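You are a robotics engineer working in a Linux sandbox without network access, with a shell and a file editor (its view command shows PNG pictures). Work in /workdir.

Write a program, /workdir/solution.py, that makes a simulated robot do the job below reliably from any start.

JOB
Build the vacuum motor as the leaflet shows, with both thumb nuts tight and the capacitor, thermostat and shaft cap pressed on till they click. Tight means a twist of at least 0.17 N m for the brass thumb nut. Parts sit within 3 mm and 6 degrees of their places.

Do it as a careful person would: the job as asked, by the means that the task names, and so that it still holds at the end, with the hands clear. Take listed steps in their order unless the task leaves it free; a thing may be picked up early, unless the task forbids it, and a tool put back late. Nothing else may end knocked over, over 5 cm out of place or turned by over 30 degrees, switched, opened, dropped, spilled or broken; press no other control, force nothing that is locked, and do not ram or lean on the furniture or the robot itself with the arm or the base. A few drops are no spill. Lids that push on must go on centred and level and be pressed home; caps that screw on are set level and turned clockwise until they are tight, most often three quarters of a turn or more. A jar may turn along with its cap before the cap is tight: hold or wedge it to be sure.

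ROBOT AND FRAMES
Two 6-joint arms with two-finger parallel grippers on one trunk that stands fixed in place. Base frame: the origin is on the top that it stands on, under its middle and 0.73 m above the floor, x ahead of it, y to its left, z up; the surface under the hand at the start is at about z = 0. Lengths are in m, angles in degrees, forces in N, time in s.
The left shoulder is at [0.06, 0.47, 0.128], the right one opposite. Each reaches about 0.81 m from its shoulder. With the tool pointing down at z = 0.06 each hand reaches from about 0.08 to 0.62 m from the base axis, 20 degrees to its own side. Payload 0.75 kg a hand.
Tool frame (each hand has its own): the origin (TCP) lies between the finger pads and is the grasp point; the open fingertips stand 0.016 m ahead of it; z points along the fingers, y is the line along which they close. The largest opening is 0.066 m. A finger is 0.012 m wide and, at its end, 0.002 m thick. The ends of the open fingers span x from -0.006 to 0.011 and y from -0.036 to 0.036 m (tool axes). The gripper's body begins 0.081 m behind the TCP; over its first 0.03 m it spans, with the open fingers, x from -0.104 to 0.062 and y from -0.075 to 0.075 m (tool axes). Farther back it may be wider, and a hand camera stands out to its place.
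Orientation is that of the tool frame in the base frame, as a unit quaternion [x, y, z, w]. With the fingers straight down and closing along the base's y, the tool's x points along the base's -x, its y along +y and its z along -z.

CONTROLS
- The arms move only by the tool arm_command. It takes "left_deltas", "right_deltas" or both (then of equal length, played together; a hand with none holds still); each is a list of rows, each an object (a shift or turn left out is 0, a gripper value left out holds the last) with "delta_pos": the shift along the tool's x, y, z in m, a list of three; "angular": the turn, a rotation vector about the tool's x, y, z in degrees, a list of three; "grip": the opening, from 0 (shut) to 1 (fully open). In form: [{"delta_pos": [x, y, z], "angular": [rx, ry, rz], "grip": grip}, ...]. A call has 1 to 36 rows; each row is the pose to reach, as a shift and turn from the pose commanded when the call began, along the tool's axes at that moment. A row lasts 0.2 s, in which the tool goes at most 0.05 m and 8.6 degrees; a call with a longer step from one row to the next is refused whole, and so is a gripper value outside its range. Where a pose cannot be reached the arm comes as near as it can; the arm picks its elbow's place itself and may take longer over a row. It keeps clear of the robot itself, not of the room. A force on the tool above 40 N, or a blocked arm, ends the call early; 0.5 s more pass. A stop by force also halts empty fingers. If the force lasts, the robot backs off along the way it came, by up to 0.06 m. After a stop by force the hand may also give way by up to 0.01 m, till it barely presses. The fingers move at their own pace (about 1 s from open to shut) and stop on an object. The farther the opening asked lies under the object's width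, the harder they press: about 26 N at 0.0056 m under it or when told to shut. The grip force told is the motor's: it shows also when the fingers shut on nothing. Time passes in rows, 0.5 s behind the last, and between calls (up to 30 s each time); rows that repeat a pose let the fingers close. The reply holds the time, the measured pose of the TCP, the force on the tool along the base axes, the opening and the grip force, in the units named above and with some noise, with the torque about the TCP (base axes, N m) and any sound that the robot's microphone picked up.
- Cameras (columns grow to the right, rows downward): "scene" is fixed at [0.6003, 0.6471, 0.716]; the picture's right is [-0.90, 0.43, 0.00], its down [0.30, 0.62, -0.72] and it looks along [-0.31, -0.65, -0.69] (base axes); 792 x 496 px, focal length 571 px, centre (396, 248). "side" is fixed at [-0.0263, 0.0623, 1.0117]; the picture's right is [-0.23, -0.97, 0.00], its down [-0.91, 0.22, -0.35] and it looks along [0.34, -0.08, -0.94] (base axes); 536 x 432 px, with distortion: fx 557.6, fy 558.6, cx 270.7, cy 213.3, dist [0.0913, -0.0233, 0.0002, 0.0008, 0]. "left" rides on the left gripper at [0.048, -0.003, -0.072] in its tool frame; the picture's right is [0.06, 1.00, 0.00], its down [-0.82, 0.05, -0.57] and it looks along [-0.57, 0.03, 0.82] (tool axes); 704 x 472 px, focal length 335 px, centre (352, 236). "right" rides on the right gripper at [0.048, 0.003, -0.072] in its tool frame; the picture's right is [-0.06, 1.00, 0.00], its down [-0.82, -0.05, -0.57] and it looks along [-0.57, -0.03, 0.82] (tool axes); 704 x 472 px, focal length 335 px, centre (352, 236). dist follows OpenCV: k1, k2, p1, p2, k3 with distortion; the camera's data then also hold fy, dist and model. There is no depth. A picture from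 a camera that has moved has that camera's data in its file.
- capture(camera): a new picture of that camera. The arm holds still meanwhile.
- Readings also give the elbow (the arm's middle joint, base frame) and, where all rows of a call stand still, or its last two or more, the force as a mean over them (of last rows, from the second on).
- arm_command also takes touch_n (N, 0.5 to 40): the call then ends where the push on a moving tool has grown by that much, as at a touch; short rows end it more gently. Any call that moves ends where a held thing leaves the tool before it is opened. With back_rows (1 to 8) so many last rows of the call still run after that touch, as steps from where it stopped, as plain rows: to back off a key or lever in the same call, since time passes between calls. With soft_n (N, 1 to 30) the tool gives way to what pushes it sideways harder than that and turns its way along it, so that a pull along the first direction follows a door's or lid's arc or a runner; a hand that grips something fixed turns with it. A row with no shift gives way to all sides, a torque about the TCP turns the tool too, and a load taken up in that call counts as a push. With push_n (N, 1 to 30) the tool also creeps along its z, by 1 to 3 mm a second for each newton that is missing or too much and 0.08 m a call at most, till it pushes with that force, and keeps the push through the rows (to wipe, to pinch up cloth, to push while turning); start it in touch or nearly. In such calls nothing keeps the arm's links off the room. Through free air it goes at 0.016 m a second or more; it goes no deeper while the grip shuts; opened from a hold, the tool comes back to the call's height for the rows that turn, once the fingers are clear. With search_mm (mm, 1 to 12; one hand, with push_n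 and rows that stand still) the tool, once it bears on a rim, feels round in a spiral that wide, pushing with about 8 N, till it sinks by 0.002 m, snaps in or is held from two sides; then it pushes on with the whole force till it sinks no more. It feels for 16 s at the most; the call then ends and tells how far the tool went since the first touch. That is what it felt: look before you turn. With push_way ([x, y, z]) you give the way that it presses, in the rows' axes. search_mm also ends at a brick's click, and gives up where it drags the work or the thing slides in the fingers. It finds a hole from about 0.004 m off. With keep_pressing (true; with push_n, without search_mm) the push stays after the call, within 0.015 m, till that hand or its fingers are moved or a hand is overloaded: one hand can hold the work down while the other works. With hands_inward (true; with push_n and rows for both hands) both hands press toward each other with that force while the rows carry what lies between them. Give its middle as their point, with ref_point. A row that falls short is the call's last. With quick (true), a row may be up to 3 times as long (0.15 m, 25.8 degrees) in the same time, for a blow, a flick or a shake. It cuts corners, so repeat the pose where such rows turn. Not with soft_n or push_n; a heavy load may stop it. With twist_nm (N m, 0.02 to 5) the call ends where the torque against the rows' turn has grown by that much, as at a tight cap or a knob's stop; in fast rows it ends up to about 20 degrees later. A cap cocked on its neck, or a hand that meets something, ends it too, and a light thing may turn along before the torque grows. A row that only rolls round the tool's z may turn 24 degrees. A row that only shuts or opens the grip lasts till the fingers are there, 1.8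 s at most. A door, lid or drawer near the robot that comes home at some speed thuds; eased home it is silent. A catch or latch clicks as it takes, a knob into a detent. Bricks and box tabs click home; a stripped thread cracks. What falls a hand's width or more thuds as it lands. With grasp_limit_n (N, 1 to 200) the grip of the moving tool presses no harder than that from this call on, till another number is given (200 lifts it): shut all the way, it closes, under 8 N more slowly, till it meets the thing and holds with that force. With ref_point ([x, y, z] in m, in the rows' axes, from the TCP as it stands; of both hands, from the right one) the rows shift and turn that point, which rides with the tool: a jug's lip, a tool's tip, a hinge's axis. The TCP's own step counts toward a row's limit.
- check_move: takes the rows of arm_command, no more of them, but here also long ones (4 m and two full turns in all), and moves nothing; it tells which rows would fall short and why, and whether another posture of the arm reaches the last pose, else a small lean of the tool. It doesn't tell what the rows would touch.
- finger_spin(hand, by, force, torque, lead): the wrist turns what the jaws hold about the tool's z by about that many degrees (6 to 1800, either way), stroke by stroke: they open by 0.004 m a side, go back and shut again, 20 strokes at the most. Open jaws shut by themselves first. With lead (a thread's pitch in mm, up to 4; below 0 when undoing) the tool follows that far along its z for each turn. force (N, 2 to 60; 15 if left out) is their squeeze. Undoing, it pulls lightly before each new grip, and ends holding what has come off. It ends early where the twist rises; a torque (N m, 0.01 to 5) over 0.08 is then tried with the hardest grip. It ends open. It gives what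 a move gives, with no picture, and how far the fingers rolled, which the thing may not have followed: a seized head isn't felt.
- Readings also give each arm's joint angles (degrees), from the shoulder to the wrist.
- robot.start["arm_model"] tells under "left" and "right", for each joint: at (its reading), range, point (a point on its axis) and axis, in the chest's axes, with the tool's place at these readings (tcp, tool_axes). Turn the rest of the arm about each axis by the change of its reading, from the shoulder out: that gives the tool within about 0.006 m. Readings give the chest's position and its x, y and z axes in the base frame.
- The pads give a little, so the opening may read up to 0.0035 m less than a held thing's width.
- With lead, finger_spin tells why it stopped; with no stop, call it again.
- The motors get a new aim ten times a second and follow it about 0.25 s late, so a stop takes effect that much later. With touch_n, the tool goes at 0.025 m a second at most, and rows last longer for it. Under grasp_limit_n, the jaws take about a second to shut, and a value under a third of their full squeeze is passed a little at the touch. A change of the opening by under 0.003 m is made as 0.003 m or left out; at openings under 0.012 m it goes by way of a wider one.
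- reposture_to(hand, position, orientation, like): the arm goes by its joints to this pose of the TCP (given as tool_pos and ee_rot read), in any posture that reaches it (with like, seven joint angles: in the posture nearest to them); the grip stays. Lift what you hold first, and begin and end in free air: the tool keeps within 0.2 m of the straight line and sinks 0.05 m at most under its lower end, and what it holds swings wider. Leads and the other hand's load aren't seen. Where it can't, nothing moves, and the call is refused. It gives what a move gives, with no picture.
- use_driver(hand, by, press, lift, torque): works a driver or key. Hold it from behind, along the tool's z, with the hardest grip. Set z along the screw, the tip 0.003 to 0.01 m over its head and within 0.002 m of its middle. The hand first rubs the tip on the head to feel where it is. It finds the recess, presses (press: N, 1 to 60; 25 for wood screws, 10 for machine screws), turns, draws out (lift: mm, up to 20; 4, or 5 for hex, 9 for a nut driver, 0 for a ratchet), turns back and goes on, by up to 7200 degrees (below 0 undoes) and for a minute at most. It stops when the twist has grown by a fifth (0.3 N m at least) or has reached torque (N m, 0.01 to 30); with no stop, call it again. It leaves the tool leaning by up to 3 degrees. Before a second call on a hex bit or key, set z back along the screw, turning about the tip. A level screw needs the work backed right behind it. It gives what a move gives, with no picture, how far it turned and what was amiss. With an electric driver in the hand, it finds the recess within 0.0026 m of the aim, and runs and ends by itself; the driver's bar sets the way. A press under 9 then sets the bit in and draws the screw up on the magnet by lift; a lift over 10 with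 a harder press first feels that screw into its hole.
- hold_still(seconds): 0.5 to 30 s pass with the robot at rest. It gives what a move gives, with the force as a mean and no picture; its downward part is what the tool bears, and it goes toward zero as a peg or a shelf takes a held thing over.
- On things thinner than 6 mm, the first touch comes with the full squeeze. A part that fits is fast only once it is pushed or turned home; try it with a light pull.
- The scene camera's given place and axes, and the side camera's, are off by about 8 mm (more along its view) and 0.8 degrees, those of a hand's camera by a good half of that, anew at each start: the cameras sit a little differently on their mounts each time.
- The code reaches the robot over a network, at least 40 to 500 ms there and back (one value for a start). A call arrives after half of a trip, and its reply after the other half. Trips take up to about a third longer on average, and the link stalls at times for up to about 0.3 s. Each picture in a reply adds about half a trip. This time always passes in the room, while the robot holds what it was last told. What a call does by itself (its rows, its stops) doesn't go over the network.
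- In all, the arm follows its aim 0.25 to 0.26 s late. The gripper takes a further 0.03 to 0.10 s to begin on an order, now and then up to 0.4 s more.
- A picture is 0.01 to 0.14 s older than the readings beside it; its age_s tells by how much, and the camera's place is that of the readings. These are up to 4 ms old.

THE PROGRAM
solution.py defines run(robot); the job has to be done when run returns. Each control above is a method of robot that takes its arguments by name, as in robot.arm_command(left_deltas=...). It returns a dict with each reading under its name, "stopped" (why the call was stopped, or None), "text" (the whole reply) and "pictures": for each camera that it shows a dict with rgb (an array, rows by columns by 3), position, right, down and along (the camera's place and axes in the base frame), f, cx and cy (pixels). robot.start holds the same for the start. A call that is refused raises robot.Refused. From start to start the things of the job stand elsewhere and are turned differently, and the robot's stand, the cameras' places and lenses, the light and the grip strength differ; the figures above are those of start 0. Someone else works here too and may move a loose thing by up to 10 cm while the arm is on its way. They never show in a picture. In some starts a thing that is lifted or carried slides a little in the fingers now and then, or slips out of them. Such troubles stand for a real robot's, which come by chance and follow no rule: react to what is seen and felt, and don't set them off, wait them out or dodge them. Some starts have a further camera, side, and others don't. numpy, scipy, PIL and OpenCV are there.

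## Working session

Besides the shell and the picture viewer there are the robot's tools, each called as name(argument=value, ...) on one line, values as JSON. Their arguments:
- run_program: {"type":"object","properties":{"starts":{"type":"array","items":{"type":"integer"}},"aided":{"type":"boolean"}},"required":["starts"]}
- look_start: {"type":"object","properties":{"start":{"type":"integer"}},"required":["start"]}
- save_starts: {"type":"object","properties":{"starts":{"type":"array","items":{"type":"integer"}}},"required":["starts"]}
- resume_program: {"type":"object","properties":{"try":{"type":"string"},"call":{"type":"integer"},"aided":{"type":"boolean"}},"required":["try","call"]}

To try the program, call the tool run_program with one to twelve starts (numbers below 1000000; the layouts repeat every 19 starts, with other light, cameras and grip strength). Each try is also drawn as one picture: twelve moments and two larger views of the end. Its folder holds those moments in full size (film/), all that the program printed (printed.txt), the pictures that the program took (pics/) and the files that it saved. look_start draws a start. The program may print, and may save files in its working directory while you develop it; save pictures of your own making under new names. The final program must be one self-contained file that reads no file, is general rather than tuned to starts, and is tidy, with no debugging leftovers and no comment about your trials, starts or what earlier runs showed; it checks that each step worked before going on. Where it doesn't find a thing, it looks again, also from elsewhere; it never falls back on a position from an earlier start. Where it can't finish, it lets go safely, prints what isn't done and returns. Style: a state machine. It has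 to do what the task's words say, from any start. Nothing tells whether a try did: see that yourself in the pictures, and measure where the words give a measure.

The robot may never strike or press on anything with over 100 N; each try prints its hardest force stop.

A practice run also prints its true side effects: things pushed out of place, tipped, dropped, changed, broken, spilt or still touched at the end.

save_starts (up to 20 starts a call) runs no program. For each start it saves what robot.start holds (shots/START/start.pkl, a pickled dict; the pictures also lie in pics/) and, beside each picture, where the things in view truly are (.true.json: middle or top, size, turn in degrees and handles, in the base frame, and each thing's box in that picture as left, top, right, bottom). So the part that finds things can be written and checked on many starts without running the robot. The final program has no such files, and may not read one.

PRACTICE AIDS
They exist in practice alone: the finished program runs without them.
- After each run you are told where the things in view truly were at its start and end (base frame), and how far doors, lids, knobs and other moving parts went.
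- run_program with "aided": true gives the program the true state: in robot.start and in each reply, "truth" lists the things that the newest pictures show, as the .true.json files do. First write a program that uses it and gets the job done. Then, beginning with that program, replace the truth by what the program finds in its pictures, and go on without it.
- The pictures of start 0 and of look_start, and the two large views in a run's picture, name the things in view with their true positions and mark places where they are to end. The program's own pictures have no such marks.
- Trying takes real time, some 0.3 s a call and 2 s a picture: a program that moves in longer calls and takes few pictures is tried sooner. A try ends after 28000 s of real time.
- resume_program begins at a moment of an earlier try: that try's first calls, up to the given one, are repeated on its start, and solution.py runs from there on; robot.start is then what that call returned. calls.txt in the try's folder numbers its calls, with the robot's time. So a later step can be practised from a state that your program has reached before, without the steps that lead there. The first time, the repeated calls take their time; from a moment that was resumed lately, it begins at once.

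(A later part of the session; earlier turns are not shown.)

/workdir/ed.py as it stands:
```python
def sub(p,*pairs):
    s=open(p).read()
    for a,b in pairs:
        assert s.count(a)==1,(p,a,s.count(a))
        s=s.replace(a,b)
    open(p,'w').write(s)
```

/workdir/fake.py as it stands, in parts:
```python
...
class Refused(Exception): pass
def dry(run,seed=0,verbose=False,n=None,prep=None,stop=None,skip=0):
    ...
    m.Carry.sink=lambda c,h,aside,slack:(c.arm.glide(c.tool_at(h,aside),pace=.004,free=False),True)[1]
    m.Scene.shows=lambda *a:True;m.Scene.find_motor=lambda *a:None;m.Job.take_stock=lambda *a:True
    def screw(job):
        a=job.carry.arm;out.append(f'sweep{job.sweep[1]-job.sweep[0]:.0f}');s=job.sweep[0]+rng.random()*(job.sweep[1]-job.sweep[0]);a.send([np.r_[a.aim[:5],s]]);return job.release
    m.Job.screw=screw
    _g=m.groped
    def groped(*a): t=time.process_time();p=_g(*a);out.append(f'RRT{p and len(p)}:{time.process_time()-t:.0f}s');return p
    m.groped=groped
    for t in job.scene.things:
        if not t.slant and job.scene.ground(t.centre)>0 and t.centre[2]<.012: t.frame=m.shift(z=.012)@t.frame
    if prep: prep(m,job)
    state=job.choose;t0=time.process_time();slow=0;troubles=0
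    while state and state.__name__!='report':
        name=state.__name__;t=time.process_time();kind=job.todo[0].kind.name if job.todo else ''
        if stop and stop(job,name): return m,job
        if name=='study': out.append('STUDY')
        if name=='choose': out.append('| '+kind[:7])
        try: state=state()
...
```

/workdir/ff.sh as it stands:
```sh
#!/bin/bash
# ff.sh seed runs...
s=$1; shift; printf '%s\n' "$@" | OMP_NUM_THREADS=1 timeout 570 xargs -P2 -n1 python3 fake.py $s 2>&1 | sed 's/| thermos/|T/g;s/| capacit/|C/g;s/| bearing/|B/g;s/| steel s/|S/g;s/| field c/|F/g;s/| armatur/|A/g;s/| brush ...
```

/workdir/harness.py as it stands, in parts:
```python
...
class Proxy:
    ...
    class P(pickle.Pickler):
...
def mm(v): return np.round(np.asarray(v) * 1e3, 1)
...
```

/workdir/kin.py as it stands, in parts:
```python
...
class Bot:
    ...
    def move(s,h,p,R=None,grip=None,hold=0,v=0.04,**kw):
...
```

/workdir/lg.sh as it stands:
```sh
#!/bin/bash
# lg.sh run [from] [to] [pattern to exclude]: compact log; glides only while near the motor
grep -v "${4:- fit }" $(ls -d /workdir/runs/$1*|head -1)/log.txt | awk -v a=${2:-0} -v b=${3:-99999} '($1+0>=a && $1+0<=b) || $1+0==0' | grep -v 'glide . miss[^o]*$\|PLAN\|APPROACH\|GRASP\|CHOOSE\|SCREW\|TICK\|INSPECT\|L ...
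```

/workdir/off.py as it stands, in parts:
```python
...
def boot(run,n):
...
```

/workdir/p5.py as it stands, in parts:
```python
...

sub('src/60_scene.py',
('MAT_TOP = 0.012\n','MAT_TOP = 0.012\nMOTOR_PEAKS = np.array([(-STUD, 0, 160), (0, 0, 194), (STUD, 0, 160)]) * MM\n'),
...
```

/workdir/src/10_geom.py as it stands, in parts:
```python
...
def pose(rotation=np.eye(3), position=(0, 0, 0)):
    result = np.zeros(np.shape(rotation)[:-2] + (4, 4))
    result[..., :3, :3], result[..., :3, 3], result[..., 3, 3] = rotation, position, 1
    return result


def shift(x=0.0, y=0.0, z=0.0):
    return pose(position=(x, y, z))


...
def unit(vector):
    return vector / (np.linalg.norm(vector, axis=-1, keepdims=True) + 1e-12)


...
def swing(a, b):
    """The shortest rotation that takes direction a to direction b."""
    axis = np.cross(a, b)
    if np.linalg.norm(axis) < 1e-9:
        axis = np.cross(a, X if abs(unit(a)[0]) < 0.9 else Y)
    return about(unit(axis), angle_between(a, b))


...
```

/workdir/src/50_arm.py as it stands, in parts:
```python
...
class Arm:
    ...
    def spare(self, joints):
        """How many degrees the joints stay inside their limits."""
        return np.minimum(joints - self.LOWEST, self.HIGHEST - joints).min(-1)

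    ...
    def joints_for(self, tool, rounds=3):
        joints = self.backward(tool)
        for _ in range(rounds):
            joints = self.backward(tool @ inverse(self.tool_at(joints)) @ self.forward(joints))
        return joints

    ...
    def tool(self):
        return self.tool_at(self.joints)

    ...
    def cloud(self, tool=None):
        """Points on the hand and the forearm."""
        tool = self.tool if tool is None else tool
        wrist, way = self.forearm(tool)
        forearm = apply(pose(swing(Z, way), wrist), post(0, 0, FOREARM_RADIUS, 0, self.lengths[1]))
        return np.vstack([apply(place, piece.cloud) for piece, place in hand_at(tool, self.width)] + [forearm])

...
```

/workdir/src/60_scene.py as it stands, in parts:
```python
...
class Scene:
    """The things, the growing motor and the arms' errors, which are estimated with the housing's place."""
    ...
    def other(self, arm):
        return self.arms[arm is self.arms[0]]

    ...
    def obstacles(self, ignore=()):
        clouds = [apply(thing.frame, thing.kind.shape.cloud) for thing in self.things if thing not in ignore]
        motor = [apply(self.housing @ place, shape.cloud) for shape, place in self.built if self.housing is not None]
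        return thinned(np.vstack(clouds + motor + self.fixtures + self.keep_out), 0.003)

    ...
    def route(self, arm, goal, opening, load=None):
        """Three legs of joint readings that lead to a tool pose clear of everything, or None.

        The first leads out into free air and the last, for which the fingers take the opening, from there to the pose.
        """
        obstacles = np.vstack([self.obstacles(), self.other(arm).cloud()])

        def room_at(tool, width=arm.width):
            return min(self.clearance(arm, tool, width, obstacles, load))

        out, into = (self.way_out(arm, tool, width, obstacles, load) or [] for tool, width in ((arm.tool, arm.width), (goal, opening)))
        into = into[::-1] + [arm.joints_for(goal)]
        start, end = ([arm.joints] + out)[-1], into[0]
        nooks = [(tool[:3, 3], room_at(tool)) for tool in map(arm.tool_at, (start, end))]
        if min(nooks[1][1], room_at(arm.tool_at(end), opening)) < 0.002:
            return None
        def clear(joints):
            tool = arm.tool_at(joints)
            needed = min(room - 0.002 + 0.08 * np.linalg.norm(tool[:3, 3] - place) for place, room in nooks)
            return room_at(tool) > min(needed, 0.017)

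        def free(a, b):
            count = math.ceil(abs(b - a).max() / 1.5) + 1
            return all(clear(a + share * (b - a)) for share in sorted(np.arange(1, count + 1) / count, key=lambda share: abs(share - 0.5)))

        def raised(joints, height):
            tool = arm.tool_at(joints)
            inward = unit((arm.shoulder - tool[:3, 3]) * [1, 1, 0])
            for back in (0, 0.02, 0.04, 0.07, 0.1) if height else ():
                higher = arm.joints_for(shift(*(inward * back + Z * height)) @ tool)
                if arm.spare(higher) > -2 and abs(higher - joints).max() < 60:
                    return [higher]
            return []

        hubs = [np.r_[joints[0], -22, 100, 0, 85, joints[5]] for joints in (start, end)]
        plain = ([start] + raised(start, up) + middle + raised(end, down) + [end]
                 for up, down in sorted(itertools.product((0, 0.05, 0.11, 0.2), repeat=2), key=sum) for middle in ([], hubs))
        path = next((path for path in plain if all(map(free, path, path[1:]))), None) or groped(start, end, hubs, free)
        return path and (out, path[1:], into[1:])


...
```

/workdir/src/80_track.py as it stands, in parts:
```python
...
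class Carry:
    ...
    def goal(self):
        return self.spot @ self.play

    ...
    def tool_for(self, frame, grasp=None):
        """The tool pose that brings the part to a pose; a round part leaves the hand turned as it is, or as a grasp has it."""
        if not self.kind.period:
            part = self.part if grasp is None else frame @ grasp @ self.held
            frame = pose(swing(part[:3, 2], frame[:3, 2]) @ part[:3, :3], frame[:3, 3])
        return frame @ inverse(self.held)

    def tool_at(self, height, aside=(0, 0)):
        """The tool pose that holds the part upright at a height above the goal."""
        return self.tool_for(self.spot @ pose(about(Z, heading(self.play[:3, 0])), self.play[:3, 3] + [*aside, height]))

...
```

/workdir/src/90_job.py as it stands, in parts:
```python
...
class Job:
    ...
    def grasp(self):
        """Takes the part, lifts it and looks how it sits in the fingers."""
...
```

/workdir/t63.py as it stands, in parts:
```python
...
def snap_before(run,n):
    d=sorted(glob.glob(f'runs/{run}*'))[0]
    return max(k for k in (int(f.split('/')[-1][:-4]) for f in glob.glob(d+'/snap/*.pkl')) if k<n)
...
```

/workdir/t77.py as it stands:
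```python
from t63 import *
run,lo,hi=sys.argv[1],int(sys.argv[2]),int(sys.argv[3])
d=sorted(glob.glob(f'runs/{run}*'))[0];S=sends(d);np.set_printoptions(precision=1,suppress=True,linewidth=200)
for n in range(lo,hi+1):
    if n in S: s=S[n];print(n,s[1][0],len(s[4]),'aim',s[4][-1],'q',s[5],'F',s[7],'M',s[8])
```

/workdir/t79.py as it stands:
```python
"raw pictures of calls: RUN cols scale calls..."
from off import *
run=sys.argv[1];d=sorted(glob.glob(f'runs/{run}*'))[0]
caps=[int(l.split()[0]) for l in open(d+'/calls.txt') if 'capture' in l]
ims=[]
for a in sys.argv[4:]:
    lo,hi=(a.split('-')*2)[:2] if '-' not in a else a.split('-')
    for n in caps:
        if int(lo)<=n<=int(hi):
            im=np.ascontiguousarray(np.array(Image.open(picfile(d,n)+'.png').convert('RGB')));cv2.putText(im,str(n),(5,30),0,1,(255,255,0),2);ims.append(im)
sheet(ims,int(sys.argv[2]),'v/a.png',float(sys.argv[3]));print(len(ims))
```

```bash
cd /workdir && cat > t82.py <<'E'
"tool path of a send: RUN call"
from t63 import *
import sys
run,n=sys.argv[1],int(sys.argv[2])
m,job,d=boot(run,snap_before(run,n));a=job.move.arm
print('from',m.mm(a.tool[:3,3]),a.joints.round(0));goal=m.shift(z=.035)@job.carry.tool_for(job.move.end,job.carry.grasp.frame);print('goal',m.mm(goal[:3,3]),a.joints_for(goal).round(0))
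c=job.carry
legs=job.scene.route(a,goal,a.width,(c.kind.shape,c.held))
at=a.joints
for leg in legs:
    print('leg')
    for q in leg:
        for s in (.25,.5,.75,1) if abs(q-at).max()>10 else (1,): print('  ',m.mm(a.tool_at(at+s*(q-at))[:3,3]),(at+s*(q-at)).round(0))
        at=q
E
python3 t82.py 045_start59 72; ls runs/045_start59/film
```

```text
from [186.6 236.2  49. ] [-72.  19. 111.  16.  88.  14.]
goal [161.7 178.1  63.2] [ -99.   11.  125.   52.   72. -137.]
leg
leg
   [182.1 206.9 102. ] [-72.   9. 108.  12.  88.  14.]
   [173.9 188.  163.5] [-72.  -1. 105.   8.  87.  14.]
   [161.2 182.  231.2] [-72. -12. 103.   4.  86.  14.]
   [143.4 191.  301.7] [-72. -22. 100.   0.  85.  14.]
   [109.8 182.9 301.7] [-79. -22. 100.   0.  85. -24.]
   [ 75.8 178.6 301.9] [-86. -22. 100.   0.  85. -61.]
   [ 41.6 178.4 302. ] [-92. -22. 100.   0.  85. -99.]
   [  7.9 182.2 302.1] [ -99.  -22.  100.    0.   85. -137.]
   [ 50.1 163.7 226. ] [ -99.  -14.  106.   13.   82. -137.]
   [ 92.  161.2 161. ] [ -99.   -5.  113.   26.   79. -137.]
   [130.1 167.7 107.8] [ -99.    3.  119.   39.   75. -137.]
   [161.7 178.1  63.2] [ -99.   11.  125.   52.   72. -137.]
leg
00_0s.png
01_41s.png
02_66s.png
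03_139s.png
04_178s.png
05_272s.png
06_378s.png
07_593s.png
08_740s.png
09_1103s.png
10_1319s.png
11_1464s.png
```

View /workdir/runs/045_start59/film.png

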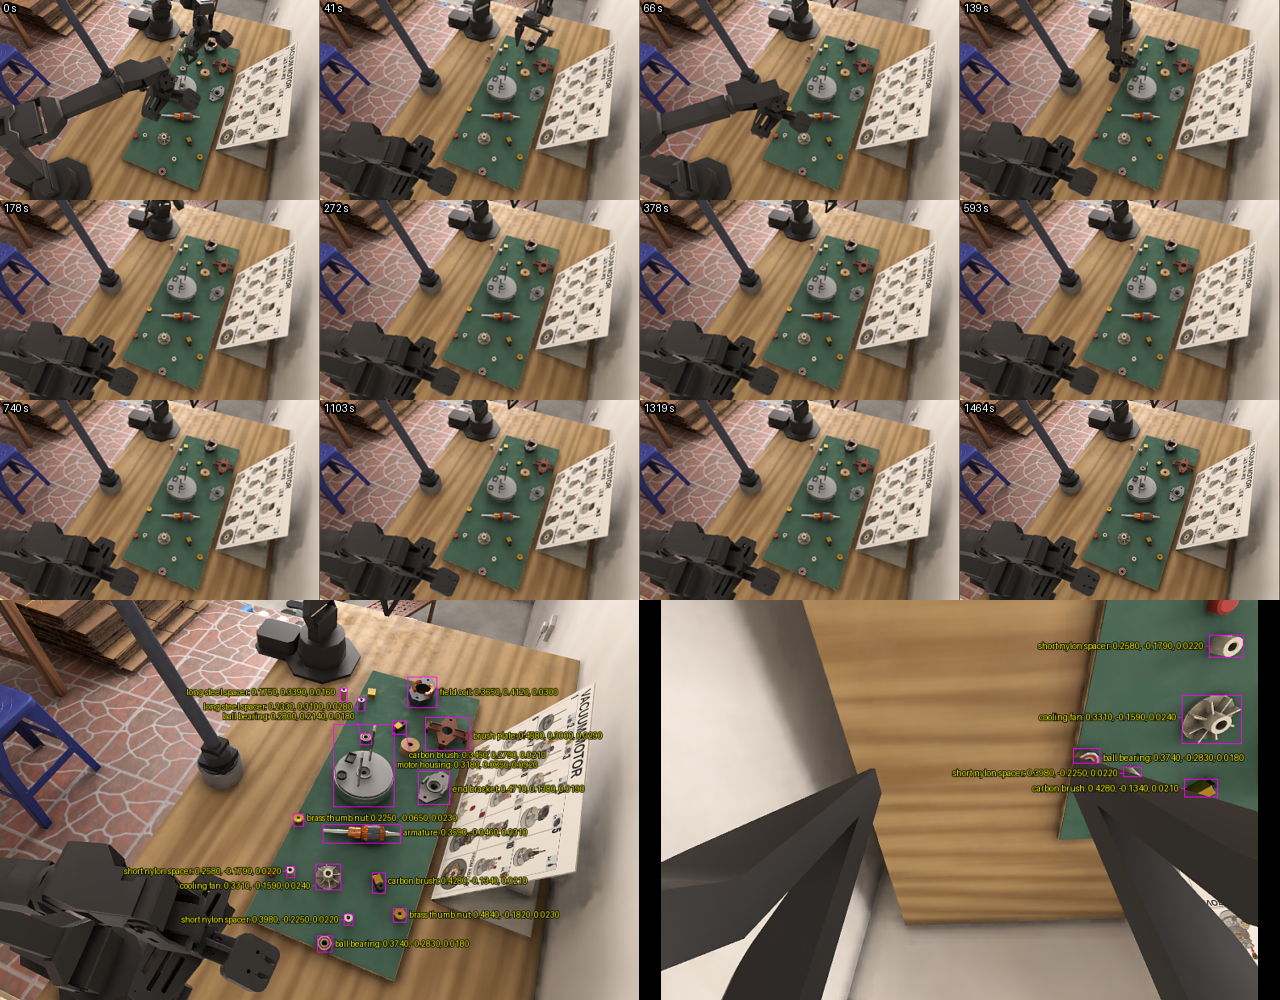

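```bash
cd /workdir && cat > /tmp/e2.py <<'E'
from ed import sub
sub('src/60_scene.py',
('''        hubs = [np.r_[joints[0], -22, 100, 0, 85, joints[5]] for joints in (start, end)]
        plain = ([start] + raised(start, up) + middle + raised(end, down) + [end]
                 for up, down in sorted(itertools.product((0, 0.05, 0.11, 0.2), repeat=2), key=sum) for middle in ([], hubs))
        path = next((path for path in plain if all(map(free, path, path[1:]))), None) or groped(start, end, hubs, free)
''','''        def toll(path):
            """The length of a path; with a load, which might slip, the parts that are high or near the bench's rim count more."""
            places = arm.tool_at(np.vstack([np.linspace(a, b, 6) for a, b in zip(path, path[1:])]))[:, :3, 3]
            weights = 1 + bool(load) * (10 * places[1:, 2] + 60 * np.maximum(0.13 - places[1:, 0], 0))
            return weights @ np.linalg.norm(np.diff(places, axis=0), axis=1)

        hubs = [np.r_[joints[0], -22, 100, 0, 85, joints[5]] for joints in (start, end)]
        ups, downs = ([[]] + [each for height in (0.03, 0.06, 0.11, 0.2) for each in raised(joints, height)] for joints in (start, end))
        plain = sorted(([start] + up + middle + down[::-1] + [end] for up in ups for down in downs for middle in ([], hubs)), key=toll)
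        path = next((path for path in plain if all(map(free, path, path[1:]))), None) or groped(start, end, hubs, free)
'''),
('''            tool = arm.tool_at(joints)
            inward = unit((arm.shoulder - tool[:3, 3]) * [1, 1, 0])
            for back in (0, 0.02, 0.04, 0.07, 0.1) if height else ():
                higher = arm.joints_for(shift(*(inward * back + Z * height)) @ tool)
                if arm.spare(higher) > -2 and abs(higher - joints).max() < 60:
                    return [higher]
            return []
''','''            """Ways to begin a path: up by a height and, with a load, from there on with the fingers turned to point down."""
            tool = arm.tool_at(joints)
            inward = unit((arm.shoulder - tool[:3, 3]) * [1, 1, 0])
            for back in (0, 0.02, 0.04, 0.07, 0.1):
                place = tool[:3, 3] + inward * back + Z * height
                higher, upright = (arm.joints_for(pose(lean @ tool[:3, :3], place)) for lean in (np.eye(3), swing(tool[:3, 2], -Z)))
                if arm.spare(higher) > -2 and abs(higher - joints).max() < 60:
                    return [[higher]] + [[higher, upright]] * bool(load and arm.spare(upright) > -2 and tool[2, 2] > -0.9)
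            return []
'''),
('''        def free(a, b):
            count = math.ceil(abs(b - a).max() / 1.5) + 1
            return all(clear(a + share * (b - a)) for share in sorted(np.arange(1, count + 1) / count, key=lambda share: abs(share - 0.5)))
''','''        def free(a, b):
            key, count = (*a, *b), math.ceil(abs(b - a).max() / 1.5) + 1
            if key not in checked:
                shares = sorted(np.arange(1, count + 1) / count, key=lambda share: abs(share - 0.5))
                checked[key] = all(clear(a + share * (b - a)) for share in shares)
            return checked[key]
'''),
('''        obstacles = np.vstack([self.obstacles(), self.other(arm).cloud()])

        def room_at''','''        obstacles, checked = np.vstack([self.obstacles(), self.other(arm).cloud()]), {}

        def room_at'''),
)
E
python3 /tmp/e2.py; cat src/10_geom.py | sed -n 1,90p; python3 - <<'E'
from ed import sub
sub('/workdir/fake.py',("    for t in job.scene.things:\n        if not t.slant and job","""    _r=m.Scene.route
    def route(sc,a,goal,opening,load=None):
        legs=_r(sc,a,goal,opening,load)
        if legs and load:
            q=[a.joints]+[x for l in legs for x in l];P=np.array([a.tool_at(x)[:3,3] for u,v in zip(q,q[1:]) for x in np.linspace(u,v,8)])
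            up=P[:,2].max()-max(P[0,2],P[-1,2]);x=P[:,0].min()
            if up>.07 or x<.09: out.append(f'^{P[:,2].max()*100:.0f}/{up*100:.0f}x{x*100:.0f}')
        return legs
    m.Scene.route=route
    for t in job.scene.things:
        if not t.slant and job"""))
E
python3 t82.py 045_start59 72
```

```text
import contextlib
import copy
import functools
import itertools
import math
import re

import cv2
import numpy as np
from scipy import ndimage
from scipy.optimize import linear_sum_assignment
from scipy.spatial import ConvexHull, cKDTree
from scipy.spatial.transform import Rotation

MM = 0.001
X, Y, Z = np.eye(3)


# ---------------------------------------------------------------- poses

def turn(vector):
    """Rotation matrix of a rotation vector in radians."""
    return cv2.Rodrigues(np.asarray(vector, float))[0]


def turn_vector(rotation):
    if rotation.trace() > 2.9999:
        return (rotation - rotation.T)[[2, 0, 1], [1, 2, 0]] / 2
    return cv2.Rodrigues(rotation)[0][:, 0]


def about(axis, degrees):
    """The rotation about a unit axis by one angle or by each of many."""
    x, y, z = axis
    cross, angle = np.array([[0, -z, y], [z, 0, -x], [-y, x, 0]]), np.radians(degrees)[..., None, None]
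    return np.eye(3) + np.sin(angle) * cross + (1 - np.cos(angle)) * (cross @ cross)


def pose(rotation=np.eye(3), position=(0, 0, 0)):
    result = np.zeros(np.shape(rotation)[:-2] + (4, 4))
    result[..., :3, :3], result[..., :3, 3], result[..., 3, 3] = rotation, position, 1
    return result


def shift(x=0.0, y=0.0, z=0.0):
    return pose(position=(x, y, z))


def inverse(frame):
    return np.linalg.inv(frame)


def apply(frame, points):
    return np.asarray(points) @ frame[:3, :3].T + frame[:3, 3]


def unit(vector):
    return vector / (np.linalg.norm(vector, axis=-1, keepdims=True) + 1e-12)


def angle_between(a, b):
    return math.degrees(math.acos(np.clip(unit(a) @ unit(b), -1, 1)))


def swing(a, b):
    """The shortest rotation that takes direction a to direction b."""
    axis = np.cross(a, b)
    if np.linalg.norm(axis) < 1e-9:
        axis = np.cross(a, X if abs(unit(a)[0]) < 0.9 else Y)
    return about(unit(axis), angle_between(a, b))


def nudge(frame, step):
    """The frame shifted by step[:3] and turned about its own origin by step[3:]."""
    return pose(turn(step[3:]) @ frame[:3, :3], frame[:3, 3] + step[:3])


def gap(start, goal):
    """The step that nudges start onto goal."""
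    return np.r_[goal[:3, 3] - start[:3, 3], turn_vector(goal[:3, :3] @ start[:3, :3].T)]


def wrap(degrees, period=360):
    return (degrees + period / 2) % period - period / 2


def heading(vector):
    return math.degrees(math.atan2(vector[1], vector[0]))


from [186.6 236.2  49. ] [-72.  19. 111.  16.  88.  14.]
goal [161.7 178.1  63.2] [ -99.   11.  125.   52.   72. -137.]
leg
leg
   [186.6 236.2  79. ] [-72.  16. 109.  16.  93.  15.]
   [185.5 238.8  75.6] [-70.  10. 114.  13.  85.  18.]
   [184.7 239.2  74.3] [-67.   3. 120.  10.  76.  22.]
   [184.8 237.9  75.4] [-65.  -3. 125.   6.  67.  25.]
   [186.6 236.2  79. ] [-62.  -9. 130.   3.  59.  28.]
   [180.4 236.9  65.2] [-72.  -4. 129.  15.  62. -13.]
   [178.3 228.6  58.6] [-81.   1. 128.  27.  65. -54.]
   [174.4 208.9  58.5] [-90.   6. 126.  40.  69. -95.]
   [161.7 178.1  63.2] [ -99.   11.  125.   52.   72. -137.]
leg
```

```bash
cd /workdir && ./ff.sh 2 045_start49 045_start50 045_start51 045_start52 045_start53 045_start54 045_start55 045_start56 045_start57 045_start58 045_start59 045_start60 042_start23 042_start24 042_start26 042_start27 042_start29 044_start25 044_start28 2>&1 | cut -c1-360
```

```text
045_start49 2 cpu22 sim236 |T l40 views0 STUDY views0 views0 [study! there is no way to the part] |T STUDY views0 views0 [study! there is no way to the part] |T STUDY views0 views0 [study! there is no way to the part] |T STUDY views0 views0 [study! there is no way to the part] |T STUDY views0 views0 [study! there is no way to the part]
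045_start50 2 cpu44 sim951 |T l50 l10* |C l50 l-45 l10* |B r30* RRT3:0s ^23/12x19 |S l30* |S l40* |F l10* |A l-50* ^35/11x31 |P l20* |b l10* |b r-5* |n r20* ^28/7x32 |n r10* |E r10* |N r10* RRT3:0s ^31/9x32 sweep45 |N r5* sweep99 |B r20* |f r20* |c r10*
045_start51 2 cpu55 sim1141 |T l90 l-45 l10* |C l45 l50 l10* |B l40* ^27/17x27 |S l30* |S l30* |F l5* |A l-80 l40* ^33/9x27 |P l10* |b r10* ^26/8x21 |b r-20* |n r20* |n r50* |E r20* |N r10 l10* ^29/8x20 sweep93 |N r140 r50 r5* sweep99 |B l20* ^30/6x5 |f r20* |c r20*
045_start52 2 cpu64 sim1037 |T l50 r10* |C l-80 <plan 21s> RRT4:0s r-50 ^27/20x22 r10* ^24/13x25 |B l40* ^25/15x24 |S l30* |S l30* |F l5* |A l100 ^23/16x15 l40* ^33/9x14 |P l10* |b r30* ^28/9x26 |b r10 l0* ^27/9x16 |n l30* |n r10* |E r20* |N l10* sweep99 |N r10* sweep96 |B r20* |f r20* |c r20*
045_start53 2 cpu64 sim1108 |T l-90 l-90 l-30* ^20/9x18 |C l-110 ^12/5x8 l-30* ^24/13x19 |B r40* ^25/15x17 |S l20* |S l30* |F l10* |A l100 ^23/16x11 l45* ^36/12x11 |P l30* |b r20* ^29/10x29 |b r10* ^26/7x29 |n r10* |n r20* |E r10 RRT4:1s ^24/17x10 l20* |N r10* sweep99 |N r140 r50 RRT4:1s ^21/14x20 <put_down 7s> l5* sweep102 |B r20* |f r20* |c r20*
045_start54 2 cpu51 sim1134 |T l140 ^18/12x-1 l50 l10* |C l-120 l-45 ^9/3x9 l10* |B r40* ^25/15x26 |S l30* |S l30* |F l5* |A l40* |P l10* |b r10 l10* ^29/10x24 |b r20* |n l10* |n r20* |E r50* |N r10 l10* sweep66 |N r10 l5* sweep93 |B l-30* |f r30* |c r30*
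045_start55 2 cpu64 sim839 |T l-50 ^15/8x18 l10* |C l5 <plan 19s> l-45 l10* |B l-40* ^25/15x21 |S l30* |S l20* |F l10* |A l40* ^41/17x32 |P l20* |b r10* ^29/10x28 |b STUDY [plan! no grasp was found] |b STUDY [plan! no grasp was found] |b STUDY [plan! no grasp was found] |b STUDY [plan! no grasp was found] |b STUDY [plan! no grasp was found]
045_start56 2 cpu77 sim1167 |T l-130 ^23/17x20 r50 l10* |C l-90 <plan 14s> l-180 <plan 13s> l-45 ^9/3x9 l10* l10* |B l40* ^30/20x24 |S l30* l30* |S l30* |F l5* |A l-80 ^28/21x26 l40* ^36/12x29 |P l10* |b l20* ^26/7x28 |b r40 l10* ^26/7x29 |n l30* |n r20* |E l30* |N l10* sweep102 |N r10 l5* sweep60 |B r30* |f r45* |c r30*
045_start57 2 cpu52 sim1079 |T l60 l10* |C l-50 l50 ^11/3x8 l10* |B l40* ^26/16x19 |S l30* |S l20* |F l10* |A l100 ^14/7x9 l45* ^33/9x11 |P l20* |b r-5* ^29/10x27 |b r20 ^29/22x14 r-5* |n l-70 <plan 8s> ^25/18x20 l40* |n r10* |E r10* |N r10* RRT3:0s ^31/9x32 sweep36 |N r5* sweep99 |B r10* |f r10* |c r10*
045_start58 2 cpu56 sim864 |T l-90 l-30* RRT5:2s ^20/9x16 |C l-40(7) RRT4:1s l-40 l50 ^19/11x29 r10* ^22/11x22 |B r-30* ^30/20x11 |S l-40* |S l20* |F l5* |A l-50* ^32/9x27 |P l10* |b r0* ^29/10x22 |b STUDY [plan! no grasp was found] |b STUDY [plan! no grasp was found] |b STUDY [plan! no grasp was found] |b STUDY [plan! no grasp was found] |b STUDY [plan! no 
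045_start59 2 cpu81 sim1067 |T l50 l10* |C l-180 <plan 15s> l-180 <plan 11s> l-180 <plan 13s> ^14/7x17 l-45 l10* |B l40* ^27/17x28 |S l30* |S l30* |F l5* |A r40* ^33/9x31 |P l10* |b l10* ^29/10x28 |b r10 l10* ^26/8x16 |n l30* |n r20* |E l10* |N l5* ^29/8x22 sweep99 |N r10 l5* sweep66 |B r30* |f l30* |c l30*
045_start60 2 cpu59 sim1139 |T l-45 l10* |C l50 l-90 <plan 12s> ^14/8x17 l-45 l10* |B l40* ^27/17x31 |S l30* |S l-40* |F l5* |A l45* ^31/7x32 |P l10* ^32/8x29 |b l0* ^29/10x29 |b r10 l0* ^29/10x16 |n r40* ^29/8x31 |n r20* |E r40* |N r10 l5* ^30/8x16 sweep96 |N r140 r60 ^14/7x24 l5* sweep63 |B l20* |f r45* |c r30*
042_start23 2 cpu51 sim1010 |T l40 ^28/20x23 r10* |C l-5 <plan 13s> l50 r10* |B r30* ^25/15x18 |S r30* |S r45* |F l30* |A r50* ^35/11x31 |P l10 r10* |b r10* ^29/10x29 |b r0* ^26/7x36 |n r10* ^28/7x29 |n r10* |E r10* |N r5* sweep66 |N r5* sweep96 |B r10* |f r10* |c r5*
042_start24 2 cpu53 sim1054 |T l-40 ^15/9x10 l10* |C l-45 l-50(6) <plan 8s> l10* |B l30* ^25/15x17 |S l30* |S l30* |F l5* |A l-50* ^32/9x27 |P l10* |b r10* |b r10 RRT5:1s ^32/25x12 l-5* RRT4:1s ^29/10x13 |n l10* |n r10* |E r20* |N r10 ^27/20x12 l5* RRT4:0s sweep102 |N r5* sweep96 |B l10* |f r20* |c r20*
042_start26 2 cpu53 sim1021 |T l-45 l10* |C l50 l-180 <plan 12s> ^14/7x10 l-50 l10* |B l40* ^30/20x13 |S l30* |S l-40* |F l5* |A r45* ^41/17x27 |P l10* |b l20* ^27/9x24 |b l0* ^26/7x31 |n l10* ^29/8x20 |n r10* |E r20* |N r10 l5* RRT3:0s ^30/8x13 sweep102 |N r5* sweep96 |B l10* |f r20* |c r20*
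042_start27 2 cpu59 sim1015 |T l60 ^12/5x3 l10* |C l-180 <plan 17s> l50 l10* |B r-40* ^25/15x20 |S l30* |S r40* |F l10* |A l-80 l40* ^36/12x27 |P l20* |b r10* ^29/10x28 |b r-5* |n r20* ^30/8x23 |n r10* |E r10* |N l5* sweep99 |N r5* sweep93 |B l45* |f r10* |c r10*
042_start29 2 cpu59 sim1055 |T l60 ^12/5x3 l10* |C l45 ^25/19x13 l10* RRT3:0s |B l40* ^30/20x5 <bring 16s> |S l30* |S l45* ^31/8x12 |F l5* |A l100 l50* ^36/12x29 |P l10* |b r20* ^26/8x23 |b r10 l0* ^29/10x19 |n l20* |n r10* |E r20* |N r10 l5* sweep102 |N r10* sweep96 |B r20* |f r20* |c r20*
044_start25 2 cpu56 sim1174 |T l40 ^26/18x19 r10* ^19/8x22 |C l-50 ^15/8x13 l10* |B l40* RRT3:0s ^25/15x20 |S l30* |S l30* |F l5* |A l100 ^24/16x26 r40* ^36/12x26 |P l10* |b l10* ^29/10x24 |b r10 l10* ^26/7x23 |n l5* |n l0* |E l10* |N r10 l5* ^29/8x20 sweep99 |N r10 l5* sweep66 |B l10* |f r30* |c r100 <plan 7s> ^15/8x14 r50 l5*
```

```bash
cd /workdir && W=230 ./lg.sh 045_start51 197 207 NOTHING | tail -8; python3 t77.py 045_start51 203 207; W=230 ./lg.sh 045_start58 120 128 NOTHING | tail -6; python3 t77.py 045_start58 121 128; W=200 ./lg.sh 045_start51 385 410 | tail -22;  python3 t77.py 045_start51 400 408; W=300 ./lg.sh 045_start54 1164 1178 NOTHING | tail; python3 t77.py 045_start54 1165 1176
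```

```text
0 0s SURVEY thermostat cpu2 13:53 66MB
197 386s SHOWS r True 0.85 shown 1.00 [-0.1 -0.5 0.3] [0.3 -0.1 0.]
197 386s move left lean 30 16.0 cost 2.7 goal
205 404s seen steel spacer q1.39 lead 1.29 n0 at [153.5 337.3 15.8] moved [-0.3 0.2 -0.2] 1deg tilt 1 
206 406s ! arm_command None ["left hand out of reach, approached as far as the arm can: row 2 (row 2: the arm would meet the robot's body; short by 0.008 m and 0.0 degrees)"]
206 406s TROUBLE the arm was stopped
206 406s RECOVER steel spacer cpu114 14:05 162MB
203 l 6 aim [-33.2 -24.3 118.8 -15.5 109.8 138. ] q [-32.6 -23.  119.5 -15.1 109.3 138.4] F [0.1, -0.3, -5.5] M [-0.05, -0.33, 0.02]
204 l 15 aim [-33.  -12.4 139.9 -15.   79.4 148.1] q [-32.6 -12.3 139.6 -14.7  80.  148. ] F [1.1, -0.9, 5.6] M [0.19, 0.24, -0.03]
207 l 11 aim [-32.5 -22.8 124.9 -15.  102.8 140.7] q [-32.2 -21.4 125.8 -14.8 102.5 141.3] F [-0.4, -1.1, -6.3] M [-0.07, -0.33, 0.03]
0 0s SURVEY thermostat cpu2 13:53 66MB
120 262s SHOWS r True 0.74 shown 1.00 [0.2 0.3 -0.1] [-0.3 0.2 0.]
120 262s move left lean -40 20.0 cost 7.1 [280. 204. 12.]
127 293s ! arm_command None ["left hand out of reach, approached as far as the arm can: row 10 (row 10: the arm would meet the robot's body; short by 0.003 m and 0.0 degrees)"]
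127 293s TROUBLE the arm was stopped
127 293s RECOVER capacitor cpu87 14:02 159MB
121 r 22 aim [ 14.  -30.6 113.9  -0.3  96.8  16.8] q [ 14.6 -29.9 114.1  -0.2  96.3  16.8] F [6.4, 1.3, 3.8] M [0.13, -0.19, 0.02]
122 l 5 aim [-85.7  52.6  32.   34.   96.5  79.4] q [-85.5  54.   30.7  33.5  97.1  80.1] F [-1.1, 18.6, -3.0] M [-0.18, 0.02, -0.11]
123 l 31 aim [  8.4   4.8 124.5 -21.6  95.1 159.4] q [  7.9   4.7 124.8 -21.4  94.5 159.2] F [0.7, -0.5, 2.4] M [0.17, -0.17, 0.02]
124 l 1 aim [  8.4   4.8 124.5 -21.6  95.1 159.4] q [  7.9   4.9 124.8 -21.4  94.8 159.1] F [1.9, -0.1, 0.2] M [0.02, 0.02, -0.08]
126 l 3 aim [  4.5  -2.9 129.  -24.1  95.9 155.8] q [  4.6  -1.5 129.  -23.9  95.5 156.1] F [7.2, 0.6, -4.1] M [0.15, -0.19, -0.02]
128 l 14 aim [ -2.2 -19.4 124.  -31.3 111.8 140. ] q [ -2.4 -18.6 125.3 -31.1 111.5 140.2] F [1.6, -1.7, -4.3] M [0.12, -0.18, 0.03]
0 0s SURVEY thermostat cpu2 13:53 66MB
387 729s gripped miss [-0.3 -0.4 -0.2] w55.6
389 731s CHECK held [-0.2 0.1 0.2] [-0.1 -0.1 0.] w55.6 
389 731s BRING field coil cpu208 14:13 194MB
392 745s INSERT field coil cpu209 14:13 194MB
394 745s CHECK held [-0.2 0.1 0.4] [-0. -0.4 0.1] w55.6 
394 745s WATCH [0.2 0.4 -13.9] [0.4 -0.1 -0.2] play [0.1 0.3 -0.] [-0. -0. 0.1] held [-0.3 0.1 0.5] [-0. -0.3 0.1]
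395 748s off [0.1 0.9 11.3] [0.3 0.4 -0.1] F[8.3, -18.0, -1.3] w55.6 
397 748s CHECK held [-0.3 0.2 0.5] [-0. -0.5 0.1] w55.6 
397 748s WATCH [-0.1 1.1 12.] [0.4 0.1 -0.2] play [0. 0.4 -0.] [-0. -0. 0.3] held [-0.3 0.2 0.6] [-0. -0.4 0.1]
398 752s off [0.1 0.3 6.6] [0.2 0. 0.1] F[1.4, -2.2, -12.5] w55.6 
399 753s off [-0.7 -0.7 -5.8] [-0.2 -0. 0.3] F[-6.8, 16.1, -11.4] w55.6 
400 756s off [-0.8 -1.5 -23.7] [0.1 -0.2 0.1] F[-7.5, 16.3, -13.0] w55.6 
401 757s off [-0.3 -1.2 -38.7] [0.1 0.1 0.2] F[-8.5, 17.1, -14.7] w55.6 
402 759s off [-1.8 -0. -53.9] [0.2 -0. 0.1] F[-8.0, 17.9, -14.7] w55.6 
403 761s off [-1.2 0.1 -68.9] [-0.1 0. -0.] F[-9.0, 19.0, -16.0] w55.6 
404 763s off [-1.4 -0.4 -83.2] [0.1 0. 0.1] F[-8.5, 17.6, -16.5] w55.6 
406 765s TROUBLE the way is out of reach
406 765s RECOVER field coil cpu212 14:14 194MB
400 l 8 aim [-65.   27.1  52.3   3.5 101.1  23.6] q [-65.   27.7  53.8   3.5 100.5  23.9] F [-7.5, 16.3, -13.0] M [-0.19, -0.21, -0.01]
401 l 6 aim [-65.   27.9  48.    3.8 104.5  23.7] q [-65.   28.7  49.3   3.6 104.3  24. ] F [-8.5, 17.1, -14.7] M [-0.31, -0.08, -0.03]
402 l 5 aim [-65.1  29.2  43.    3.8 108.4  23.6] q [-64.9  30.5  43.2   3.5 108.5  24. ] F [-8.0, 17.9, -14.7] M [-0.28, -0.08, 0.01]
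403 l 6 aim [-65.1  31.1  36.8   3.8 112.7  23.7] q [-65.   32.2  37.4   3.8 112.7  23.9] F [-9.0, 19.0, -16.0] M [-0.32, -0.06, -0.03]
404 l 6 aim [-65.1  34.1  28.4   3.6 118.1  23.8] q [-65.   35.1  29.2   3.6 117.9  24. ] F [-8.5, 17.6, -16.5] M [-0.24, -0.14, 0.04]
405 l 1 aim [-65.   33.7  28.8   3.6 117.9  23.9] q [-65.   34.8  30.    3.6 117.6  24. ] F [5.2, -9.8, 1.1] M [0.27, 0.05, 0.06]
406 l 1 aim [-65.   33.7  28.8   3.6 117.9  23.9] q [-65.   34.8  29.9   3.6 117.6  24. ] F [-0.8, 0.8, -3.7] M [-0.05, -0.03, 0.02]
407 l 4 aim [-62.1  30.2  33.3   3.6 116.4  26.8] q [-62.   32.3  32.9   3.6 116.9  26.8] F [9.0, -20.3, 11.3] M [0.33, 0.11, 0.08]
408 l 14 aim [-15.1 -30.9 114.3   3.2  97.4 -17.4] q [-14.6 -30.2 114.4   2.9  97.6 -16.7] F [4.9, -1.6, 5.8] M [0.14, 0.26, 0.03]
0 0s SURVEY thermostat cpu2 13:53 66MB
1164 1971s SHOWS r True 0.58 shown 0.55 [0.4 0.5 0.5] [-0.2 0.6 -0.5]
1164 1971s move right lean 30 17.2 cost 2.9 goal
1171 1985s seen shaft cap q0.74 lead 0.10 n0 at [201.3 -347. 8.7] moved [0.6 -1.1 2.2] 90deg tilt 90 
1173 1990s seen shaft cap q0.74 lead 0.08 n1 at [201.3 -347. 8.7] moved [0.6 -1.1 2.2] 90deg tilt 90 
1175 2003s ! arm_command stopped in row 6 (right hand): the arm was blocked; the commanded pose is now the measured one ['the right forearm leant on something, up to 14 N', 'stopped in row 6 (right hand): the arm was blocked; the commanded pose is now the measured one']
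1175 2003s TROUBLE the arm was stopped
1175 2003s RECOVER shaft cap cpu341 14:44 203MB
1176 2004s ! reposture_to None ['the right forearm leant on something, up to 5 N']
1178 2009s SEARCH shaft cap cpu341 14:44 203MB
1165 l 6 aim [-51.9  -2.4  79.   -1.5  80.4   4.1] q [-51.8  -2.4  80.2  -1.4  79.8   4.4] F [-5.7, 8.0, -7.1] M [-0.19, -0.17, -0.03]
1166 l 11 aim [-14.4 -30.6 113.6  -0.8  99.2 -12.1] q [-14.2 -29.8 113.   -1.1  99.  -11.8] F [6.8, -2.3, 3.6] M [-0.16, -0.22, 0.0]
1167 r 20 aim [ 69.3  -4.8 130.1 -20.4  83.4 149.1] q [ 69.3  -3.5 129.9 -20.2  83.1 149.2] F [4.0, 8.3, -1.9] M [0.21, 0.04, 0.04]
1168 r 1 aim [ 69.3  -4.8 130.1 -20.4  83.4 149.1] q [ 69.3  -3.8 130.2 -20.4  83.1 149.1] F [2.9, 8.7, -2.7] M [0.04, 0.05, -0.02]
1170 r 4 aim [ 63.   -7.  136.8 -23.3  77.3 145.7] q [ 62.8  -6.1 136.6 -23.1  77.3 145.7] F [3.2, 8.6, -1.7] M [-0.18, 0.07, -0.13]
1172 r 10 aim [127.9  -4.2 128.7 -28.7 101.2 148.8] q [127.5  -4.1 129.5 -28.6 100.8 148.5] F [2.2, -3.2, -1.5] M [-0.04, 0.15, 0.0]
```

```bash
cd /workdir && cat src/35_kinds.py && grep -n "^117[0-9]" runs/045_start54/calls.txt | cut -c1-200 && grep -h "^117[2-6] " runs/045_start54/log.txt | cut -c1-330; cat t77.py
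```

```text
class Kind:
    """A sort of part.

    It looks the same after a turn by period about its z (0: by any angle) and, if it flips, upside down.
    It can rest with any of ups pointing up. keys are the paints that give it away.
    Each grip is the y and z of a place to pinch, the axis along which the fingers close, and the width there.
    Its weight in newtons is given where the arm sags under it.
    """

    def __init__(self, name, count, shape, keys, ups, grips, period=0, flips=False, weight=0):
        self.name, self.count, self.shape, self.keys = name, count, shape, keys
        self.ups, self.grips, self.period, self.flips, self.weight = ups, grips, period, flips, weight
        self.over = shift(*shape.centre) @ pose(about(Y, 180)) @ shift(*-shape.centre)

    def postures(self, step):
        """For each way in which it can rest on a level top, rotations that cover its headings."""
        for up in self.ups:
            full = (self.period or step) if abs(up[2]) > 0.99 else 180 if self.flips and self.period < 360 else 360
            yield [about(Z, yaw) @ swing(up, Z) for yaw in np.arange(0, full, step)]

    @functools.lru_cache(maxsize=None)
    def twins(self, step=10):
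        """The poses, in its own frame, in which it looks as it did."""
        turns = [pose(about(Z, angle)) for angle in np.arange(0, 360, self.period or step)]
        return np.array(turns + [twin @ self.over for twin in turns if self.flips])

    def nearest_twin(self, frame, other):
        """Of the poses that look like the frame, the one that is turned least from the other."""
        twins = frame @ self.twins()
        twin = twins[np.argmax((twins[:, :3, :3] * other[:3, :3]).sum((1, 2)))]
        return twin if self.period else pose(swing(other[:3, 2], twin[:3, 2]) @ other[:3, :3], twin[:3, 3])

    def difference(self, a, b):
        """By how many degrees two of its poses differ visibly."""
        return math.degrees(np.linalg.norm(gap(self.nearest_twin(a, b), b)[3:]))


class Thing:
    """A loose part; slant tells by how many degrees it is propped up on the mat's edge, mark how sure its top is."""

    def __init__(self, kind, frame, slant=0, mark=0.0):
        self.kind, self.frame, self.slant, self.mark = kind, frame, slant, mark

    @property
    def centre(self):
        return apply(self.frame, self.kind.shape.centre)

    @property
    def marked(self):
        """Whether its top is known, which for the capacitor takes a look at its print."""
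        return self.kind.shape is not CAPACITOR or self.mark > 0.04


KINDS = {kind.name: kind for kind in (
    Kind("thermostat", 1, THERMOSTAT, ("black", "steel"), (Z, -Z, X), [(0, 18, Y, 15.6)]),
    Kind("capacitor", 1, CAPACITOR, ("yellow",), (Z, X, Y), [(0, 19, Y, 12.5), (0, 19, X, 20), (0, 12, Z, 24), (0, 12, -Z, 24)], 180),
    Kind("bearing", 2, BEARING, ("red", "steel"), (Z, X), [(0, 10.5, Y, 26)], 0, True),
    Kind("steel spacer", 2, SPACER, ("steel",), (Z, X), [(0, 23, Y, 16)], 0, True),
    Kind("field coil", 1, COIL, ("copper",), (Z, Y), [(0, 22, Y, 55.4)], 180, True, 2.5),
    Kind("armature", 1, ARMATURE, ("copper",), (X,), [(0, 91, Y, 22.3), (0, 55, Y, 35.6)], weight=2.5),
    Kind("brush plate", 1, PLATE, ("brown",), (Z, -Z), [(33, 23, X, 24.2), (33, 23, -X, 24.2)], 180),
    Kind("brush", 2, BRUSH, ("brass",), (Z, X), [(-9, 13, X, 16), (-9, 13, -X, 16)], 360, True),
    Kind("nylon spacer", 2, NYLON, ("white",), (Z, X), [(0, 12, Y, 16)], 0, True),
    Kind("end bracket", 1, BRACKET, ("grey",), (Z, -Z), [(0, 9, Y, 53.4)], 180),
    Kind("thumb nut", 2, NUT, ("brass",), (Z, -Z, X), [(0, 17, Y, 22)]),
    Kind("fan", 1, FAN, ("white",), (Z, -Z), [(0, 20.5, Y, 19.2)], 45),
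    Kind("shaft cap", 1, CAP, ("red",), (Z, -Z, X), [(0, 10, Y, 17.2)]),
    Kind("stand", 1, STAND, ("wood",), (Z,), []))}
1170:1170 1985.4 s arm_command
1171:1171 1985.6 s capture
1172:1172 1990.3 s arm_command
1173:1173 1990.5 s capture
1174:1174 2001.3 s arm_command
1175:1175 2003.0 s arm_command
1176:1176 2003.8 s reposture_to
1177:1177 2008.0 s arm_command
1178:1178 2008.8 s reposture_to
1179:1179 2010.5 s arm_command
1173 1990s     seen shaft cap q0.74 lead 0.08 n1 at [ 201.3 -347.     8.7] moved [ 0.6 -1.1  2.2] 90deg tilt 90 
1175 2003s   ! arm_command stopped in row 6 (right hand): the arm was blocked; the commanded pose is now the measured one ['the right forearm leant on something, up to 14 N', 'stopped in row 6 (right hand): the arm was blocked; the commanded pose is now the measured one']
1175 2003s   TROUBLE the arm was stopped
1175 2003s RECOVER shaft cap cpu341 14:44 203MB
1176 2004s   ! reposture_to None ['the right forearm leant on something, up to 5 N']
from t63 import *
run,lo,hi=sys.argv[1],int(sys.argv[2]),int(sys.argv[3])
d=sorted(glob.glob(f'runs/{run}*'))[0];S=sends(d);np.set_printoptions(precision=1,suppress=True,linewidth=200)
for n in range(lo,hi+1):
    if n in S: s=S[n];print(n,s[1][0],len(s[4]),'aim',s[4][-1],'q',s[5],'F',s[7],'M',s[8])
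```

```bash
cd /workdir && python3 t79.py 045_start54 3 0.8 1168-1180
```

```text
4
```

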